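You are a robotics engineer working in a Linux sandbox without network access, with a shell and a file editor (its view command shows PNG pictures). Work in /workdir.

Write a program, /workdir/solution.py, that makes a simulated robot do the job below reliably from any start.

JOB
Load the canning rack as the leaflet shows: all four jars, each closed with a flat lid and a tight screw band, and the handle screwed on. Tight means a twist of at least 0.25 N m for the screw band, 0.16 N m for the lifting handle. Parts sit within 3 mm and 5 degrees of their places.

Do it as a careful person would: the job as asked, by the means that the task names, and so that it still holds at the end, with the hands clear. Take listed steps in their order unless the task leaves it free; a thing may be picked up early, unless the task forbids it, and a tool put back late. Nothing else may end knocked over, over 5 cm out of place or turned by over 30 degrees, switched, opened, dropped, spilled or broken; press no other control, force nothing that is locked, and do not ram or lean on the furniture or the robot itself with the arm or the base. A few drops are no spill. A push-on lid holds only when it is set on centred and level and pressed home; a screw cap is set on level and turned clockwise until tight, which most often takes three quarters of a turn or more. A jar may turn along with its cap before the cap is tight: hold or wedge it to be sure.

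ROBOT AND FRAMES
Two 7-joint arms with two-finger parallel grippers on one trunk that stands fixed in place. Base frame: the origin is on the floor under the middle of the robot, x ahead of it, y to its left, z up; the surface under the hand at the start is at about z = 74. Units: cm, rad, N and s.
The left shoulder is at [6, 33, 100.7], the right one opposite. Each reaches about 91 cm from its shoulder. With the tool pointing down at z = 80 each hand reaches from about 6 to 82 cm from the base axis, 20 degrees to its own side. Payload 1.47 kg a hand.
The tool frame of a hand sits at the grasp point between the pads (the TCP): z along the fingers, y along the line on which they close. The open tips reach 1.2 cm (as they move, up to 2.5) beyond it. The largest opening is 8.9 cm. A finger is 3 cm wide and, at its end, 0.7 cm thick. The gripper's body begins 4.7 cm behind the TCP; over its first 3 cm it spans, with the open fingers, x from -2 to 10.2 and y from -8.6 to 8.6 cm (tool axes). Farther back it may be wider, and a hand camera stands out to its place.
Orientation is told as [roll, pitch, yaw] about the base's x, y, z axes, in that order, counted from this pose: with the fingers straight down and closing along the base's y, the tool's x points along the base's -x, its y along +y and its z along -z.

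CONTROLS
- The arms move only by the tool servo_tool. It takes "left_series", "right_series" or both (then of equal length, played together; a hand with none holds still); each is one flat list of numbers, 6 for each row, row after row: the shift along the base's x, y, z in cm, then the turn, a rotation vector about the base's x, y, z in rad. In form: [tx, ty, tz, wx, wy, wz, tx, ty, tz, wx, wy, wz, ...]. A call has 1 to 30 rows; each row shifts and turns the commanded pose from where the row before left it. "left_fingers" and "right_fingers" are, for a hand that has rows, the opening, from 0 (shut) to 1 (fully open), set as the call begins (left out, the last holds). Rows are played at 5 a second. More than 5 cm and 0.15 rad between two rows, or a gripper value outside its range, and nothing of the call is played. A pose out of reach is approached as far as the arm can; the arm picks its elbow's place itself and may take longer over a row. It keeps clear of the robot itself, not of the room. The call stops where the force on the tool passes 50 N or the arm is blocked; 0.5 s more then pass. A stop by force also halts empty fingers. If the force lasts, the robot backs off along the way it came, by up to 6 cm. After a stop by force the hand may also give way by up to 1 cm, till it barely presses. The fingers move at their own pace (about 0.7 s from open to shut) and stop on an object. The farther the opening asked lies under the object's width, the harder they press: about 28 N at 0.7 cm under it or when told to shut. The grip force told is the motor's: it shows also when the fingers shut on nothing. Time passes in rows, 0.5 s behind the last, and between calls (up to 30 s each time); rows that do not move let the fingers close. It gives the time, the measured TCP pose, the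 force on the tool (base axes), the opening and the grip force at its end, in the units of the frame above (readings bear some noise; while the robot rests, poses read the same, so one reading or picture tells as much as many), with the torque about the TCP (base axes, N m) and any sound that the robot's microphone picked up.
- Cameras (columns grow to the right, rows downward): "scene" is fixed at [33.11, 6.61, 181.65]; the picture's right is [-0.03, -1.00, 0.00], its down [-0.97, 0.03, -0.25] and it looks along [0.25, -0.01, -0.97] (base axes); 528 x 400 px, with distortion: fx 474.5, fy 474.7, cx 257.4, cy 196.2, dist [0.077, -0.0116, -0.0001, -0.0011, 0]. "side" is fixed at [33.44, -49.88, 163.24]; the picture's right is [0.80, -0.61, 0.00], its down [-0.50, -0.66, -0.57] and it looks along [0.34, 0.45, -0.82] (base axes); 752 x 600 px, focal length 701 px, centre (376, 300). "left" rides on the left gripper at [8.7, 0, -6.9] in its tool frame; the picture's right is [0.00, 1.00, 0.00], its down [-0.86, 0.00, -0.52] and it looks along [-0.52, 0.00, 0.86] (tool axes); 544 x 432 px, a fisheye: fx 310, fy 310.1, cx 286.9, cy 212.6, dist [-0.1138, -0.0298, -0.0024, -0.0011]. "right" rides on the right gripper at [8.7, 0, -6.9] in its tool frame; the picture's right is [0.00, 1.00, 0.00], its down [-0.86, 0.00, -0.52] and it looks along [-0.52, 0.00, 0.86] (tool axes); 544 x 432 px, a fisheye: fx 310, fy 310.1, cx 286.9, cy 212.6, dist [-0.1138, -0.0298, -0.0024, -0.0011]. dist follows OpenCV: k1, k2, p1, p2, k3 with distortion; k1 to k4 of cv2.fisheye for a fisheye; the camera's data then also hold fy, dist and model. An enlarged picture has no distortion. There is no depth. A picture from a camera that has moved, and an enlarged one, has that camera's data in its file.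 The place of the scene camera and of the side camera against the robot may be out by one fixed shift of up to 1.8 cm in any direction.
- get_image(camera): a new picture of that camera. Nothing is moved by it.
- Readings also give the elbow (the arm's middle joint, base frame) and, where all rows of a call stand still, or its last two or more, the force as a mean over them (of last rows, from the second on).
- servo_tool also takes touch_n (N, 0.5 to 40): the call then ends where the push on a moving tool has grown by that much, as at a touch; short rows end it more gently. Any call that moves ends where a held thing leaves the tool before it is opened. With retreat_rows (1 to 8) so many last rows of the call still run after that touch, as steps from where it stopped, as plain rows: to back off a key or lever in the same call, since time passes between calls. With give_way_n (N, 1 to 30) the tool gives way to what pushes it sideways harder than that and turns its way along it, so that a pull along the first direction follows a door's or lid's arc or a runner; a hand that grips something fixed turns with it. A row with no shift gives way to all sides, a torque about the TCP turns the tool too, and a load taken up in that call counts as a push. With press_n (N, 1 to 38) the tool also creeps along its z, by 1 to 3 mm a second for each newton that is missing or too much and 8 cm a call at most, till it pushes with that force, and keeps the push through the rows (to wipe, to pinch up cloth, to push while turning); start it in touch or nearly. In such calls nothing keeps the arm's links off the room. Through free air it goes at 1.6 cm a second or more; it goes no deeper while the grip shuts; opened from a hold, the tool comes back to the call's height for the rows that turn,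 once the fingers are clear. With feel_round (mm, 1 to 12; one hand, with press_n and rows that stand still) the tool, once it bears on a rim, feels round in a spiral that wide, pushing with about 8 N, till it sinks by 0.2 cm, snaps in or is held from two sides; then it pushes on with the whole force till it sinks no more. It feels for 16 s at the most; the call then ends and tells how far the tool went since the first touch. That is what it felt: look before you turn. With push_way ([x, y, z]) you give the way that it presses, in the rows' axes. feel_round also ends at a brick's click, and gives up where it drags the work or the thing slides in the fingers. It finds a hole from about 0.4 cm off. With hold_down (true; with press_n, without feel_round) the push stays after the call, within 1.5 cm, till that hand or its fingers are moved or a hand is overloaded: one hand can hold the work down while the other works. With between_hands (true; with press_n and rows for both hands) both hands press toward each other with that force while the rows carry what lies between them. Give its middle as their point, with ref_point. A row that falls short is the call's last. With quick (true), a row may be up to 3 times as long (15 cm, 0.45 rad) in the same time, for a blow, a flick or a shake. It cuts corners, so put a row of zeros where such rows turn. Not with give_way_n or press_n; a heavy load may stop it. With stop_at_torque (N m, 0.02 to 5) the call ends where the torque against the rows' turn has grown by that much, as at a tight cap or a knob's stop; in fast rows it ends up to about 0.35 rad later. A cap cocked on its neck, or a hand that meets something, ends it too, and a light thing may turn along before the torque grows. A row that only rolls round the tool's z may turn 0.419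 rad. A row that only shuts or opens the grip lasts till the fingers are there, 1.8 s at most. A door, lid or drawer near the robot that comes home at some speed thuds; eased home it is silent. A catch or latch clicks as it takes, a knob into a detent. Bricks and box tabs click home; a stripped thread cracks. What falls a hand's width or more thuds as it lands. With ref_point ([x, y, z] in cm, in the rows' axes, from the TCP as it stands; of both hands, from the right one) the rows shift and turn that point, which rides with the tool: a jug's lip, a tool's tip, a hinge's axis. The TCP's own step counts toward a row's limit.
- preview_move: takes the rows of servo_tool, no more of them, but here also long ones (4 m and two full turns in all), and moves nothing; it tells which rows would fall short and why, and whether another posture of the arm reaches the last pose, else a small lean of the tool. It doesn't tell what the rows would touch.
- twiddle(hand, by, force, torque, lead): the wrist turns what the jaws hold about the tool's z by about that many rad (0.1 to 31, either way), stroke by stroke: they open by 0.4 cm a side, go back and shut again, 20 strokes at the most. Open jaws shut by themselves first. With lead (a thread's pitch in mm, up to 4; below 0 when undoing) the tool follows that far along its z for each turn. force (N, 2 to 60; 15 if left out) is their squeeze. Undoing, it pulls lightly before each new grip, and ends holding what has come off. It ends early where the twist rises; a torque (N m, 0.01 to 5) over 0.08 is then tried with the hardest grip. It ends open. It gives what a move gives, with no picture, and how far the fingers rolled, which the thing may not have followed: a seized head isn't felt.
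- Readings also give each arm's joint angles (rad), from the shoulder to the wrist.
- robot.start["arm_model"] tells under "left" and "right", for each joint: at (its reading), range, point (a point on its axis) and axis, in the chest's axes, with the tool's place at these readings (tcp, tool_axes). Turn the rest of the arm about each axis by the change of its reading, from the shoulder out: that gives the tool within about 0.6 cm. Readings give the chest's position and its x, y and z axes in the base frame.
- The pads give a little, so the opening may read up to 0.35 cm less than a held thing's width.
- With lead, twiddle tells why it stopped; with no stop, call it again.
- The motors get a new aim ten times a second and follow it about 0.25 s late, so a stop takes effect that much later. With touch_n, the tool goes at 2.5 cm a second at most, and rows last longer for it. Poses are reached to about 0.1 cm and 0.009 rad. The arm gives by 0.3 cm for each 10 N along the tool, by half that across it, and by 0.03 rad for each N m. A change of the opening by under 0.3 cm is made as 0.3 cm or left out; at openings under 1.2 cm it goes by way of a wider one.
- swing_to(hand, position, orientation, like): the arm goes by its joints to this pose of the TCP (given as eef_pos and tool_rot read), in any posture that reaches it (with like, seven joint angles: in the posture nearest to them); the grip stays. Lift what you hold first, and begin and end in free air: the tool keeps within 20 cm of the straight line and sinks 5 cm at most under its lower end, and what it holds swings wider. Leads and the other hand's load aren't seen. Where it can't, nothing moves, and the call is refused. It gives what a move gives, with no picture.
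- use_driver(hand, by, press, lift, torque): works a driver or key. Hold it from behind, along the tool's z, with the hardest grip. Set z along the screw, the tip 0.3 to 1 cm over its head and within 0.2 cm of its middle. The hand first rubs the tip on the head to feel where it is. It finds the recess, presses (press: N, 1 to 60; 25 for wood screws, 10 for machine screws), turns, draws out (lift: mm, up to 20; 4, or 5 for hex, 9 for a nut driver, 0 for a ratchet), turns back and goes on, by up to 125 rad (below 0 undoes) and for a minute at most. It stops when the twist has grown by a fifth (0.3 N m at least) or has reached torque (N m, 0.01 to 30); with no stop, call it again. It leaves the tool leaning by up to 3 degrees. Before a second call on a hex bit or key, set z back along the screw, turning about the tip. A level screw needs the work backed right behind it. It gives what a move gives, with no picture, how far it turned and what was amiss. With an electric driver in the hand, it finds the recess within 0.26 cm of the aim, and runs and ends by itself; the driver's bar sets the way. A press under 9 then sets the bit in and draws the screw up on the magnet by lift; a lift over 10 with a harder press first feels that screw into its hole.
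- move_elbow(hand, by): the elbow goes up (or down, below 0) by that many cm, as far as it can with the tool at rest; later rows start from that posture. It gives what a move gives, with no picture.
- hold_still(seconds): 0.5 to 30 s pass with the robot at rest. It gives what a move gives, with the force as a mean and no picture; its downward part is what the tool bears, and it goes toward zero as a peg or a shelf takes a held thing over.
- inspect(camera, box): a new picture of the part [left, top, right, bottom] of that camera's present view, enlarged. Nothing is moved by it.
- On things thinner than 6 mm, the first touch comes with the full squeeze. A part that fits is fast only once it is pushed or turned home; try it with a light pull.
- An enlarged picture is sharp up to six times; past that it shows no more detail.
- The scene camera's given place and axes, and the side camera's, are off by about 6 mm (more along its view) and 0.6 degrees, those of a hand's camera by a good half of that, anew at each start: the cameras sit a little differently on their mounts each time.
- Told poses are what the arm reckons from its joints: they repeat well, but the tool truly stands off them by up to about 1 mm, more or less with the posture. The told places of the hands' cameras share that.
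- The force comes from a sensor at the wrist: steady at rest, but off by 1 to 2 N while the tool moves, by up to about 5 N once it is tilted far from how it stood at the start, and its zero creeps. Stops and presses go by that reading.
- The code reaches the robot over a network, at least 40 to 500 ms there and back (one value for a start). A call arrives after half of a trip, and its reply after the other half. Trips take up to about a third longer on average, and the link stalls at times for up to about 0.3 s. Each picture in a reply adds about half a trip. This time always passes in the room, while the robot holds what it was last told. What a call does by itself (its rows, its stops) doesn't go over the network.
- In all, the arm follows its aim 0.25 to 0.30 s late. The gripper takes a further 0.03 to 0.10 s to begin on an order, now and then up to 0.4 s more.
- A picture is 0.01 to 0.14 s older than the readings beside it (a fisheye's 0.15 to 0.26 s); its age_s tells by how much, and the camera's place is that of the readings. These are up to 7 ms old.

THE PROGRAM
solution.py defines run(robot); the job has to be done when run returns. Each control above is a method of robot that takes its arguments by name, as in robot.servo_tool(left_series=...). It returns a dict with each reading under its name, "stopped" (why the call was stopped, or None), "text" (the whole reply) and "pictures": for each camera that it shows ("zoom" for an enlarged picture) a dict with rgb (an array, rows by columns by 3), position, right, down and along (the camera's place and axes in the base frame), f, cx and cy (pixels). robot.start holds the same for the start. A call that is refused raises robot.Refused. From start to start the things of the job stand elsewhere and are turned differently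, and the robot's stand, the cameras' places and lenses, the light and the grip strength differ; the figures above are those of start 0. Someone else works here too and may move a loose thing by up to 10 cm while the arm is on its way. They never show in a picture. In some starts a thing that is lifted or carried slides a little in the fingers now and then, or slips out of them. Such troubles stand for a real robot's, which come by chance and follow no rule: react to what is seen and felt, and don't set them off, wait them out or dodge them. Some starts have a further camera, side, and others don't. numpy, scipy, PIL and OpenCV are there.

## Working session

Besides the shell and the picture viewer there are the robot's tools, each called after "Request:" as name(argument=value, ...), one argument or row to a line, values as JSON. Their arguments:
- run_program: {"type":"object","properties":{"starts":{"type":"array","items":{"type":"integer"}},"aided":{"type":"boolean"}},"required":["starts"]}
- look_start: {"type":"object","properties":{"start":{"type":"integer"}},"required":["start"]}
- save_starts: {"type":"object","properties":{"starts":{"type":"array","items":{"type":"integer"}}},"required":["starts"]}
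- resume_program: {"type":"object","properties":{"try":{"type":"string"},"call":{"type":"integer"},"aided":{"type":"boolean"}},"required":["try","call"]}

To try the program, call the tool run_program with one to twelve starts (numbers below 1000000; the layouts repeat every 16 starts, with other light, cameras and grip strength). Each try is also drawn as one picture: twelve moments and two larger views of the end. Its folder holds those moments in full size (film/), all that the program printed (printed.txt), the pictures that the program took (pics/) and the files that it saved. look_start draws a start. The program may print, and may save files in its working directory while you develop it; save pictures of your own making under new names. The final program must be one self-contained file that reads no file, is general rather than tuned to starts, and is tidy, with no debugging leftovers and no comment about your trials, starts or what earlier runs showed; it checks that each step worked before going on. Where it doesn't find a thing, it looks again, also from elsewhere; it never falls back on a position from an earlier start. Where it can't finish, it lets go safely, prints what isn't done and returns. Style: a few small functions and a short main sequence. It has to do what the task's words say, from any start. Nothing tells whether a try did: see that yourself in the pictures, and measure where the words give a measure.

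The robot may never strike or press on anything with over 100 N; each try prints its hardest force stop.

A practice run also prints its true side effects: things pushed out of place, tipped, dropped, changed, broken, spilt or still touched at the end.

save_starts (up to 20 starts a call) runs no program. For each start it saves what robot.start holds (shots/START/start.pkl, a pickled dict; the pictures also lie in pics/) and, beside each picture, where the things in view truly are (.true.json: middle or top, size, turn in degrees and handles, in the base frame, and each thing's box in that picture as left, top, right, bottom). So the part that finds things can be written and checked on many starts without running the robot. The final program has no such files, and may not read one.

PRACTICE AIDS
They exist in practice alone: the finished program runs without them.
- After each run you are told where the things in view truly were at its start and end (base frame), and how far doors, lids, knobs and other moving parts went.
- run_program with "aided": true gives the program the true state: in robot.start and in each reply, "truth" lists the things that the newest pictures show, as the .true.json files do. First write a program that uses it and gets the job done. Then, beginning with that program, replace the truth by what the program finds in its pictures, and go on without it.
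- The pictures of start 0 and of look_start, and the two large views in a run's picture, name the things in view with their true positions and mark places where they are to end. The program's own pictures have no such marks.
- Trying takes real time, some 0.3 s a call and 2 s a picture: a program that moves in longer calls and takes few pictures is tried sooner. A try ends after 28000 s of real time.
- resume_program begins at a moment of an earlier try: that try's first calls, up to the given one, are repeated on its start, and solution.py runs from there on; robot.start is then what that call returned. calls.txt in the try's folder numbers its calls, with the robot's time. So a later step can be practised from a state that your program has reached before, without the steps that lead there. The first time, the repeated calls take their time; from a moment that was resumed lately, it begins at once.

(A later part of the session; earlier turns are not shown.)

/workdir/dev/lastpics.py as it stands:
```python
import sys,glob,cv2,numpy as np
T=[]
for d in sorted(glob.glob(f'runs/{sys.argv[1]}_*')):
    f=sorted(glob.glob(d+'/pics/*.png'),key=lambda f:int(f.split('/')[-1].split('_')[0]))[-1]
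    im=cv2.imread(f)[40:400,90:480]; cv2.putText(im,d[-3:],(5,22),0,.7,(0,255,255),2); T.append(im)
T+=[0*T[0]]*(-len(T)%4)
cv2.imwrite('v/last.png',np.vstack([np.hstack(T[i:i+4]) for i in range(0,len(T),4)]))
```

Request:
run_program(
  starts=[328,329,330,331,332,333,334,335,336,337,338,339],
)

```text
start 328: the program ran to its end; ended at 910 s after 453 calls; force stops 0; side effects: none; picture: runs/072_start328/film.png
truly, at the start (base frame, cm): canning rack middle [69.6, -6.1, 75.4], turned -82.0 degrees; canning jar middle [65.8, 10.8, 77.3], turned 148.0 degrees; flat lid middle [52.5, -2.7, 76.2], turned -92.0 degrees; canning jar middle [56.1, 23.0, 77.3], turned -11.0 degrees; flat lid middle [52.2, -10.7, 76.2], turned -92.0 degrees; canning jar middle [86.2, 20.6, 77.3], turned -97.0 degrees; flat lid middle [51.9, -18.7, 76.2], turned -92.0 degrees; canning jar middle [76.0, 18.3, 77.3], turned -29.0 degrees; flat lid middle [51.6, -26.7, 76.2], turned -92.0 degrees; screw band middle [76.4, -23.5, 74.7], turned 144.0 degrees; screw band middle [87.1, -41.2, 74.7], turned 59.0 degrees; screw band middle [42.6, -8.0, 74.7], turned 75.0 degrees; screw band middle [59.0, -35.3, 74.7], turned 86.0 degrees; lifting handle middle [67.7, -27.8, 75.7], turned -104.0 degrees; lid stand middle [52.0, -14.7, 75.0], turned -92.0 degrees
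truly, at the end (base frame, cm): canning rack middle [69.9, -6.1, 75.4], turned -83.0 degrees; canning jar middle [65.8, -11.3, 78.2], turned 88.0 degrees; flat lid middle [75.1, -10.1, 81.5], turned 148.0 degrees; canning jar middle [64.5, -2.1, 78.2], turned -67.0 degrees; flat lid middle [65.8, -11.3, 81.5], turned -156.0 degrees; canning jar middle [73.9, -0.8, 78.2], turned -131.0 degrees; flat lid middle [64.6, -2.0, 81.5], turned -131.0 degrees; canning jar middle [75.1, -10.2, 78.2], turned -158.0 degrees; flat lid middle [73.9, -0.7, 81.5], turned -91.0 degrees; screw band middle [65.8, -11.3, 81.2], turned 12.0 degrees; screw band middle [73.9, -0.8, 81.2], turned -24.0 degrees; screw band middle [64.5, -2.1, 81.2], turned -62.0 degrees; screw band middle [75.1, -10.2, 81.2], turned -100.0 degrees; lifting handle middle [69.9, -6.1, 81.6], turned -159.0 degrees

start 329: the program ran to its end; ended at 1050 s after 509 calls; force stops 0; side effects: none; picture: runs/072_start329/film.png
truly, at the start (base frame, cm): canning rack middle [69.5, -3.9, 75.4], turned -173.0 degrees; canning jar middle [71.9, 32.4, 77.3], turned 129.0 degrees; flat lid middle [52.9, 10.0, 76.2], turned -90.0 degrees; canning jar middle [82.8, 23.0, 77.3], turned 154.0 degrees; flat lid middle [52.9, 2.0, 76.2], turned -90.0 degrees; canning jar middle [71.6, 20.7, 77.3], turned 118.0 degrees; flat lid middle [52.8, -6.0, 76.2], turned -90.0 degrees; canning jar middle [56.5, 26.9, 77.3], turned 93.0 degrees; flat lid middle [52.8, -14.0, 76.2], turned -90.0 degrees; screw band middle [38.2, -12.6, 74.7], turned -7.0 degrees; screw band middle [61.5, -48.0, 74.7], turned -166.0 degrees; screw band middle [89.3, -34.7, 74.7], turned -29.0 degrees; screw band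 middle [69.1, -36.2, 74.7], turned -32.0 degrees; lifting handle middle [78.6, -25.0, 75.7], turned -15.0 degrees; lid stand middle [52.9, -2.0, 75.0], turned -90.0 degrees
truly, at the end (base frame, cm): canning rack middle [69.5, -4.0, 75.4], turned -173.0 degrees; canning jar middle [73.6, 1.3, 78.2], turned 41.0 degrees; flat lid middle [73.5, 1.3, 81.5], turned -148.0 degrees; canning jar middle [74.7, -8.1, 78.2], turned 22.0 degrees; flat lid middle [64.3, 0.2, 81.5], turned -136.0 degrees; canning jar middle [65.5, -9.2, 78.2], turned 44.0 degrees; flat lid middle [74.8, -8.1, 81.5], turned 149.0 degrees; canning jar middle [64.2, 0.1, 78.2], turned 22.0 degrees; flat lid middle [65.5, -9.1, 81.5], turned -151.0 degrees; screw band middle [64.2, 0.1, 81.2], turned -129.0 degrees; screw band middle [73.6, 1.3, 81.2], turned 80.0 degrees; screw band middle [74.7, -8.1, 81.2], turned 147.0 degrees; screw band middle [65.5, -9.2, 81.2], turned -154.0 degrees; lifting handle middle [69.5, -4.0, 81.6], turned -177.0 degrees

start 330: the program ran to its end; ended at 997 s after 508 calls; force stops 0; side effects: none; picture: runs/072_start330/film.png
truly, at the start (base frame, cm): canning rack middle [69.5, 13.6, 75.4], turned 157.0 degrees; canning jar middle [42.9, 20.3, 77.3], turned 97.0 degrees; flat lid middle [51.6, 21.7, 76.2], turned -91.0 degrees; canning jar middle [74.3, 32.1, 77.3], turned 110.0 degrees; flat lid middle [51.4, 13.7, 76.2], turned -91.0 degrees; canning jar middle [60.4, 32.0, 77.3], turned 83.0 degrees; flat lid middle [51.3, 5.7, 76.2], turned -91.0 degrees; canning jar middle [82.9, 37.9, 77.3], turned 20.0 degrees; flat lid middle [51.1, -2.2, 76.2], turned -91.0 degrees; screw band middle [81.8, -32.5, 74.7],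 turned 28.0 degrees; screw band middle [52.9, -13.1, 74.7], turned -4.0 degrees; screw band middle [68.9, -37.2, 74.7], turned 100.0 degrees; screw band middle [56.8, -33.8, 74.7], turned -83.0 degrees; lifting handle middle [67.8, -17.9, 75.7], turned 59.0 degrees; lid stand middle [51.4, 9.7, 75.0], turned -91.0 degrees
truly, at the end (base frame, cm): canning rack middle [69.5, 13.9, 75.4], turned 153.0 degrees; canning jar middle [67.4, 20.3, 78.2], turned 52.0 degrees; flat lid middle [75.8, 15.9, 81.5], turned 164.0 degrees; canning jar middle [71.5, 7.5, 78.2], turned 54.0 degrees; flat lid middle [63.1, 11.7, 81.5], turned -131.0 degrees; canning jar middle [63.1, 11.8, 78.2], turned 9.0 degrees; flat lid middle [71.6, 7.6, 81.5], turned -116.0 degrees; canning jar middle [75.7, 16.0, 78.2], turned -102.0 degrees; flat lid middle [67.3, 20.3, 81.5], turned -118.0 degrees; screw band middle [75.7, 16.0, 81.2], turned -138.0 degrees; screw band middle [71.5, 7.5, 81.2], turned -115.0 degrees; screw band middle [67.4, 20.3, 81.2], turned -3.0 degrees; screw band middle [63.1, 11.8, 81.2], turned 165.0 degrees; lifting handle middle [69.5, 13.9, 81.6], turned -108.0 degrees

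start 331: the program ran to its end; ended at 992 s after 499 calls; force stops 0; side effects: none; picture: runs/072_start331/film.png
truly, at the start (base frame, cm): canning rack middle [72.6, -9.9, 75.4], turned 122.0 degrees; canning jar middle [39.9, -6.4, 77.3], turned -171.0 degrees; flat lid middle [48.3, 3.9, 76.2], turned -89.0 degrees; canning jar middle [55.1, 13.8, 77.3], turned 161.0 degrees; flat lid middle [48.5, -4.1, 76.2], turned -89.0 degrees; canning jar middle [68.5, 13.3, 77.3], turned -168.0 degrees; flat lid middle [48.7, -12.1, 76.2], turned -89.0 degrees; canning jar middle [80.3, 12.8, 77.3], turned -125.0 degrees; flat lid middle [48.8, -20.1, 76.2], turned -89.0 degrees; screw band middle [61.8, -29.7, 74.7], turned -11.0 degrees; screw band middle [66.7, -37.7, 74.7], turned -165.0 degrees; screw band middle [73.7, -48.6, 74.7], turned 84.0 degrees; screw band middle [80.4, -36.8, 74.7], turned -2.0 degrees; lifting handle middle [39.8, -34.6, 75.7], turned 53.0 degrees; lid stand middle [48.6, -8.1, 75.0], turned -89.0 degrees
truly, at the end (base frame, cm): canning rack middle [73.5, -9.3, 75.4], turned 119.0 degrees; canning jar middle [67.1, -7.6, 78.2], turned 130.0 degrees; flat lid middle [67.1, -7.5, 81.5], turned -150.0 degrees; canning jar middle [75.2, -2.9, 78.2], turned -1.0 degrees; flat lid middle [75.3, -2.9, 81.5], turned 118.0 degrees; canning jar middle [71.6, -15.8, 78.2], turned 132.0 degrees; flat lid middle [79.8, -11.0, 81.5], turned -129.0 degrees; canning jar middle [79.8, -11.1, 78.2], turned -157.0 degrees; flat lid middle [71.6, -15.7, 81.5], turned -125.0 degrees; screw band middle [79.8, -11.1, 81.2], turned -112.0 degrees; screw band middle [71.6, -15.8, 81.2], turned 79.0 degrees; screw band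 middle [67.1, -7.6, 81.2], turned -18.0 degrees; screw band middle [75.2, -2.9, 81.2], turned 145.0 degrees; lifting handle middle [73.5, -9.3, 81.6], turned -94.0 degrees

start 332: the program ran to its end; ended at 930 s after 475 calls; force stops 0; side effects: none; picture: runs/072_start332/film.png
truly, at the start (base frame, cm): canning rack middle [70.5, -3.9, 75.4], turned -66.0 degrees; canning jar middle [46.6, 21.2, 77.3], turned 105.0 degrees; flat lid middle [52.0, 12.0, 76.2], turned -90.0 degrees; canning jar middle [61.0, 38.2, 77.3], turned -53.0 degrees; flat lid middle [52.0, 4.0, 76.2], turned -90.0 degrees; canning jar middle [74.1, 41.6, 77.3], turned 11.0 degrees; flat lid middle [52.0, -4.0, 76.2], turned -90.0 degrees; canning jar middle [59.6, 17.4, 77.3], turned -103.0 degrees; flat lid middle [52.0, -12.0, 76.2], turned -90.0 degrees; screw band middle [43.8, -1.4, 74.7], turned -79.0 degrees; screw band middle [81.5, -28.9, 74.7], turned -8.0 degrees; screw band middle [81.3, -38.7, 74.7], turned 54.0 degrees; screw band middle [56.4, -44.3, 74.7], turned 167.0 degrees; lifting handle middle [63.4, -30.3, 75.7], turned -116.0 degrees; lid stand middle [52.0, 0.0, 75.0], turned -90.0 degrees
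truly, at the end (base frame, cm): canning rack middle [71.0, -3.7, 75.4], turned -66.0 degrees; canning jar middle [77.2, -6.0, 78.2], turned 41.0 degrees; flat lid middle [73.3, 2.6, 81.5], turned 172.0 degrees; canning jar middle [64.8, -1.3, 78.2], turned -124.0 degrees; flat lid middle [64.8, -1.3, 81.5], turned -135.0 degrees; canning jar middle [73.3, 2.6, 78.2], turned -118.0 degrees; flat lid middle [77.3, -5.9, 81.5], turned -136.0 degrees; canning jar middle [68.5, -9.8, 78.2], turned -166.0 degrees; flat lid middle [68.6, -9.8, 81.5], turned -147.0 degrees; screw band middle [64.8, -1.3, 81.2], turned 133.0 degrees; screw band middle [68.5, -9.8, 81.2], turned -130.0 degrees; screw band middle [77.2, -6.0, 81.2], turned -50.0 degrees; screw band middle [73.3, 2.6, 81.2], turned 11.0 degrees; lifting handle middle [71.0, -3.7, 81.6], turned -164.0 degrees

start 333: the program ran to its end; ended at 999 s after 475 calls; force stops 0; side effects: none; picture: runs/072_start333/film.png
truly, at the start (base frame, cm): canning rack middle [74.3, -11.8, 75.4], turned 72.0 degrees; canning jar middle [59.9, 27.7, 77.3], turned -69.0 degrees; flat lid middle [57.2, 2.3, 76.2], turned -90.0 degrees; canning jar middle [70.7, 19.5, 77.3], turned 40.0 degrees; flat lid middle [57.3, -5.7, 76.2], turned -90.0 degrees; canning jar middle [80.3, 13.0, 77.3], turned -13.0 degrees; flat lid middle [57.3, -13.7, 76.2], turned -90.0 degrees; canning jar middle [44.9, 8.5, 77.3], turned 59.0 degrees; flat lid middle [57.3, -21.7, 76.2], turned -90.0 degrees; screw band middle [50.0, -16.0, 74.7], turned 95.0 degrees; screw band middle [75.9, -36.3, 74.7], turned 23.0 degrees; screw band middle [61.9, -50.0, 74.7], turned -151.0 degrees; screw band middle [87.7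, -36.0, 74.7], turned 77.0 degrees; lifting handle middle [54.1, -36.7, 75.7], turned -76.0 degrees; lid stand middle [57.3, -9.7, 75.0], turned -90.0 degrees
truly, at the end (base frame, cm): canning rack middle [75.0, -11.2, 75.4], turned 69.0 degrees; canning jar middle [72.2, -5.2, 78.2], turned -143.0 degrees; flat lid middle [72.2, -5.1, 81.5], turned -150.0 degrees; canning jar middle [81.1, -8.5, 78.2], turned -7.0 degrees; flat lid middle [81.1, -8.4, 81.5], turned -128.0 degrees; canning jar middle [77.7, -17.3, 78.2], turned -141.0 degrees; flat lid middle [77.7, -17.3, 81.5], turned 140.0 degrees; canning jar middle [68.9, -13.9, 78.2], turned -10.0 degrees; flat lid middle [68.9, -13.8, 81.5], turned -124.0 degrees; screw band middle [68.9, -13.9, 81.2], turned -45.0 degrees; screw band middle [77.7, -17.3, 81.2], turned -168.0 degrees; screw band middle [72.2, -5.2, 81.2], turned 105.0 degrees; screw band middle [81.1, -8.5, 81.2], turned -26.0 degrees; lifting handle middle [75.0, -11.2, 81.6], turned -158.0 degrees

start 334: the program ran to its end; ended at 996 s after 498 calls; force stops 0; side effects: none; picture: runs/072_start334/film.png
truly, at the start (base frame, cm): canning rack middle [67.3, 3.4, 75.4], turned -88.0 degrees; canning jar middle [80.1, 25.0, 77.3], turned -8.0 degrees; flat lid middle [43.9, 20.4, 76.2], turned -73.0 degrees; canning jar middle [61.6, 20.5, 77.3], turned -173.0 degrees; flat lid middle [46.2, 12.8, 76.2], turned -73.0 degrees; canning jar middle [71.4, 23.5, 77.3], turned 103.0 degrees; flat lid middle [48.5, 5.1, 76.2], turned -73.0 degrees; canning jar middle [68.8, 36.1, 77.3], turned 70.0 degrees; flat lid middle [50.8, -2.6, 76.2], turned -73.0 degrees; screw band middle [49.3, -29.1, 74.7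], turned 52.0 degrees; screw band middle [77.6, -12.3, 74.7], turned 68.0 degrees; screw band middle [84.2, -23.2, 74.7], turned 118.0 degrees; screw band middle [61.7, -27.6, 74.7], turned 160.0 degrees; lifting handle middle [64.8, -17.8, 75.7], turned -170.0 degrees; lid stand middle [47.4, 8.9, 75.0], turned -73.0 degrees
truly, at the end (base frame, cm): canning rack middle [67.1, 3.5, 75.4], turned -89.0 degrees; canning jar middle [62.3, 8.1, 78.2], turned -74.0 degrees; flat lid middle [71.7, 8.2, 81.5], turned -139.0 degrees; canning jar middle [62.6, -1.4, 78.2], turned 126.0 degrees; flat lid middle [62.3, 8.0, 81.5], turned -120.0 degrees; canning jar middle [71.9, -1.1, 78.2], turned -30.0 degrees; flat lid middle [72.0, -1.0, 81.5], turned 143.0 degrees; canning jar middle [71.7, 8.3, 78.2], turned -7.0 degrees; flat lid middle [62.6, -1.3, 81.5], turned -137.0 degrees; screw band middle [71.7, 8.3, 81.2], turned -74.0 degrees; screw band middle [62.6, -1.4, 81.2], turned -55.0 degrees; screw band middle [71.9, -1.1, 81.2], turned -76.0 degrees; screw band middle [62.3, 8.1, 81.2], turned 43.0 degrees; lifting handle middle [67.1, 3.5, 81.6], turned -151.0 degrees

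start 335: the program ran to its end; ended at 1180 s after 563 calls; force stops 0; side effects: none; picture: runs/072_start335/film.png
truly, at the start (base frame, cm): canning rack middle [72.9, 7.9, 75.4], turned 98.0 degrees; canning jar middle [76.9, 36.7, 77.3], turned 71.0 degrees; flat lid middle [53.8, 27.5, 76.2], turned -84.0 degrees; canning jar middle [64.7, 25.3, 77.3], turned -90.0 degrees; flat lid middle [54.6, 19.5, 76.2], turned -84.0 degrees; canning jar middle [60.1, 40.0, 77.3], turned 85.0 degrees; flat lid middle [55.3, 11.6, 76.2], turned -84.0 degrees; canning jar middle [43.0, 22.9, 77.3], turned 108.0 degrees; flat lid middle [56.1, 3.6, 76.2], turned -84.0 degrees; screw band middle [40.6, 9.6, 74.7], turned 61.0 degrees; screw band middle [69.8, -33.0, 74.7], turned -35.0 degrees; screw band middle [60.5, -9.0, 74.7], turned -180.0 degrees; screw band middle [85.9, -21.3, 74.7], turned -18.0 degrees; lifting handle middle [46.3, -8.4, 75.7], turned -25.0 degrees; lid stand middle [55.0, 15.5, 75.0], turned -84.0 degrees
truly, at the end (base frame, cm): canning rack middle [73.8, 7.9, 75.4], turned 95.0 degrees; canning jar middle [78.1, 13.0, 78.2], turned -92.0 degrees; flat lid middle [68.6, 12.0, 81.5], turned -155.0 degrees; canning jar middle [79.0, 3.7, 78.2], turned 133.0 degrees; flat lid middle [78.0, 13.0, 81.5], turned 159.0 degrees; canning jar middle [68.6, 12.1, 78.2], turned 4.0 degrees; flat lid middle [69.6, 2.7, 81.5], turned -110.0 degrees; canning jar middle [69.6, 2.8, 78.2], turned 62.0 degrees; flat lid middle [79.0, 3.6, 81.5], turned 155.0 degrees; screw band middle [78.1, 13.0, 81.2], turned -165.0 degrees; screw band middle [68.6, 12.1, 81.2], turned -152.0 degrees; screw band middle [79.0, 3.7, 81.2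], turned -26.0 degrees; screw band middle [69.6, 2.8, 81.2], turned -132.0 degrees; lifting handle middle [73.8, 7.9, 81.6], turned -125.0 degrees

start 336: the program ran to its end; ended at 1033 s after 496 calls; force stops 0; side effects: none; picture: runs/072_start336/film.png
truly, at the start (base frame, cm): canning rack middle [69.5, 8.1, 75.4], turned 105.0 degrees; canning jar middle [70.3, 33.3, 77.3], turned -16.0 degrees; flat lid middle [52.0, 17.0, 76.2], turned -90.0 degrees; canning jar middle [66.4, 25.3, 77.3], turned -177.0 degrees; flat lid middle [52.0, 9.0, 76.2], turned -90.0 degrees; canning jar middle [79.8, 46.5, 77.3], turned 151.0 degrees; flat lid middle [52.0, 1.0, 76.2], turned -90.0 degrees; canning jar middle [86.8, 34.0, 77.3], turned 166.0 degrees; flat lid middle [52.0, -7.0, 76.2], turned -90.0 degrees; screw band middle [61.1, -14.5, 74.7], turned -176.0 degrees; screw band middle [80.7, -21.1, 74.7], turned -177.0 degrees; screw band middle [42.1, -3.6, 74.7], turned 98.0 degrees; screw band middle [51.7, -17.6, 74.7], turned 9.0 degrees; lifting handle middle [63.0, -36.6, 75.7], turned 157.0 degrees; lid stand middle [52.0, 5.0, 75.0], turned -90.0 degrees
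truly, at the end (base frame, cm): canning rack middle [69.2, 8.3, 75.4], turned 103.0 degrees; canning jar middle [74.9, 4.9, 78.2], turned -148.0 degrees; flat lid middle [63.5, 11.7, 81.5], turned -148.0 degrees; canning jar middle [65.8, 2.6, 78.2], turned 119.0 degrees; flat lid middle [74.9, 4.9, 81.5], turned 165.0 degrees; canning jar middle [72.7, 13.9, 78.2], turned 69.0 degrees; flat lid middle [65.8, 2.5, 81.5], turned -114.0 degrees; canning jar middle [63.6, 11.7, 78.2], turned 97.0 degrees; flat lid middle [72.8, 14.0, 81.5], turned -121.0 degrees; screw band middle [65.8, 2.6, 81.2], turned 68.0 degrees; screw band middle [74.9, 4.9, 81.2], turned -8.0 degrees; screw band middle [63.6, 11.7, 81.2], turned -23.0 degrees; screw band middle [72.7, 13.9, 81.2], turned -113.0 degrees; lifting handle middle [69.2, 8.3, 81.6], turned 61.0 degrees

start 337: the program ran to its end; ended at 1067 s after 537 calls; force stops 0; side effects: none; picture: runs/072_start337/film.png
truly, at the start (base frame, cm): canning rack middle [71.7, -4.6, 75.4], turned 100.0 degrees; canning jar middle [60.3, 12.9, 77.3], turned -52.0 degrees; flat lid middle [51.5, 3.6, 76.2], turned -95.0 degrees; canning jar middle [72.8, 34.1, 77.3], turned -32.0 degrees; flat lid middle [50.8, -4.4, 76.2], turned -95.0 degrees; canning jar middle [60.9, 25.0, 77.3], turned 80.0 degrees; flat lid middle [50.0, -12.3, 76.2], turned -95.0 degrees; canning jar middle [81.0, 12.5, 77.3], turned 159.0 degrees; flat lid middle [49.3, -20.3, 76.2], turned -95.0 degrees; screw band middle [61.6, -25.6, 74.7], turned 8.0 degrees; screw band middle [60.9, -36.5, 74.7], turned -91.0 degrees; screw band middle [76.2, -25.4, 74.7], turned 98.0 degrees; screw band middle [78.9, -38.1,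 74.7], turned -98.0 degrees; lifting handle middle [63.9, -41.7, 75.7], turned 55.0 degrees; lid stand middle [50.4, -8.4, 75.0], turned -95.0 degrees
truly, at the end (base frame, cm): canning rack middle [71.8, -4.1, 75.4], turned 92.0 degrees; canning jar middle [67.3, -9.0, 78.2], turned -120.0 degrees; flat lid middle [67.0, 0.3, 81.5], turned -165.0 degrees; canning jar middle [76.3, 0.7, 78.2], turned 173.0 degrees; flat lid middle [76.7, -8.6, 81.5], turned -143.0 degrees; canning jar middle [66.9, 0.3, 78.2], turned -11.0 degrees; flat lid middle [67.4, -9.0, 81.5], turned -151.0 degrees; canning jar middle [76.7, -8.6, 78.2], turned 105.0 degrees; flat lid middle [76.4, 0.7, 81.5], turned 170.0 degrees; screw band middle [67.3, -9.0, 81.2], turned -125.0 degrees; screw band middle [66.9, 0.3, 81.2], turned 137.0 degrees; screw band middle [76.7, -8.6, 81.2], turned -20.0 degrees; screw band middle [76.3, 0.7, 81.2], turned 64.0 degrees; lifting handle middle [71.8, -4.1, 81.6], turned -155.0 degrees

start 338: the program ran to its end; ended at 1037 s after 482 calls; force stops 0; side effects: none; picture: runs/072_start338/film.png
truly, at the start (base frame, cm): canning rack middle [70.7, 2.4, 75.4], turned 174.0 degrees; canning jar middle [88.1, 30.2, 77.3], turned 174.0 degrees; flat lid middle [51.3, 19.0, 76.2], turned -91.0 degrees; canning jar middle [62.2, 18.6, 77.3], turned -87.0 degrees; flat lid middle [51.1, 11.0, 76.2], turned -91.0 degrees; canning jar middle [78.3, 26.1, 77.3], turned -52.0 degrees; flat lid middle [50.9, 3.0, 76.2], turned -91.0 degrees; canning jar middle [55.8, 28.1, 77.3], turned -81.0 degrees; flat lid middle [50.7, -5.0, 76.2], turned -91.0 degrees; screw band middle [76.5, -22.7, 74.7], turned 87.0 degrees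; screw band middle [66.0, -23.8, 74.7], turned 171.0 degrees; screw band middle [59.6, -13.8, 74.7], turned -177.0 degrees; screw band middle [55.2, -40.7, 74.7], turned -48.0 degrees; lifting handle middle [45.3, -20.2, 75.7], turned -160.0 degrees; lid stand middle [51.0, 7.0, 75.0], turned -91.0 degrees
truly, at the end (base frame, cm): canning rack middle [70.6, 2.3, 75.4], turned 171.0 degrees; canning jar middle [75.9, 6.3, 78.2], turned 119.0 degrees; flat lid middle [66.6, 7.6, 81.5], turned -127.0 degrees; canning jar middle [74.6, -3.0, 78.2], turned -129.0 degrees; flat lid middle [75.9, 6.4, 81.5], turned -109.0 degrees; canning jar middle [65.2, -1.7, 78.2], turned -128.0 degrees; flat lid middle [65.3, -1.6, 81.5], turned -151.0 degrees; canning jar middle [66.5, 7.6, 78.2], turned -128.0 degrees; flat lid middle [74.6, -3.1, 81.5], turned -123.0 degrees; screw band middle [75.9, 6.3, 81.2], turned -23.0 degrees; screw band middle [65.2, -1.7, 81.2], turned 45.0 degrees; screw band middle [74.6, -3.0, 81.2], turned 67.0 degrees; screw band middle [66.5, 7.6, 81.2], turned -125.0 degrees; lifting handle middle [70.6, 2.3, 81.6], turned -121.0 degrees

start 339: the program ran to its end; ended at 978 s after 483 calls; force stops 0; side effects: none; picture: runs/072_start339/film.png
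truly, at the start (base frame, cm): canning rack middle [67.7, 5.4, 75.4], turned 4.0 degrees; canning jar middle [37.5, -6.3, 77.3], turned -167.0 degrees; flat lid middle [48.3, 12.1, 76.2], turned -90.0 degrees; canning jar middle [69.1, 23.8, 77.3], turned -21.0 degrees; flat lid middle [48.3, 4.1, 76.2], turned -90.0 degrees; canning jar middle [80.8, 27.8, 77.3], turned -42.0 degrees; flat lid middle [48.3, -3.9, 76.2], turned -90.0 degrees; canning jar middle [56.8, 21.3, 77.3], turned 169.0 degrees; flat lid middle [48.3, -11.9, 76.2], turned -90.0 degrees; screw band middle [90.3, -35.4, 74.7], turned 18.0 degrees; screw band middle [51.8, -21.3, 74.7], turned 97.0 degrees; screw band middle [71.9, -18.2, 74.7], turned 98.0 degrees; screw band middle [74.4, -26.7, 74.7], turned 70.0 degrees; lifting handle middle [59.4, -38.7, 75.7], turned 3.0 degrees; lid stand middle [48.3, 0.1, 75.0], turned -90.0 degrees
truly, at the end (base frame, cm): canning rack middle [67.8, 5.4, 75.4], turned 3.0 degrees; canning jar middle [62.8, 9.9, 78.2], turned 174.0 degrees; flat lid middle [72.3, 10.3, 81.5], turned -119.0 degrees; canning jar middle [72.8, 1.1, 78.2], turned -140.0 degrees; flat lid middle [72.8, 1.0, 81.5], turned 172.0 degrees; canning jar middle [72.2, 10.4, 78.2], turned -97.0 degrees; flat lid middle [63.4, 0.5, 81.5], turned -123.0 degrees; canning jar middle [63.4, 0.4, 78.2], turned 109.0 degrees; flat lid middle [62.8, 9.8, 81.5], turned -115.0 degrees; screw band middle [62.8, 9.9, 81.2], turned -93.0 degrees; screw band middle [63.4, 0.4, 81.2], turned -29.0 degrees; screw band middle [72.8, 1.1, 81.2], turned -83.0 degrees; screw band middle [72.2, 10.4, 81.2], turned -38.0 degrees; lifting handle middle [67.8, 5.4, 81.6], turned -134.0 degrees
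```

```bash
cd /workdir && python3 dev/lastpics.py 072 && cat runs/072_*/printed.txt | head
```

```text
(no output)
```

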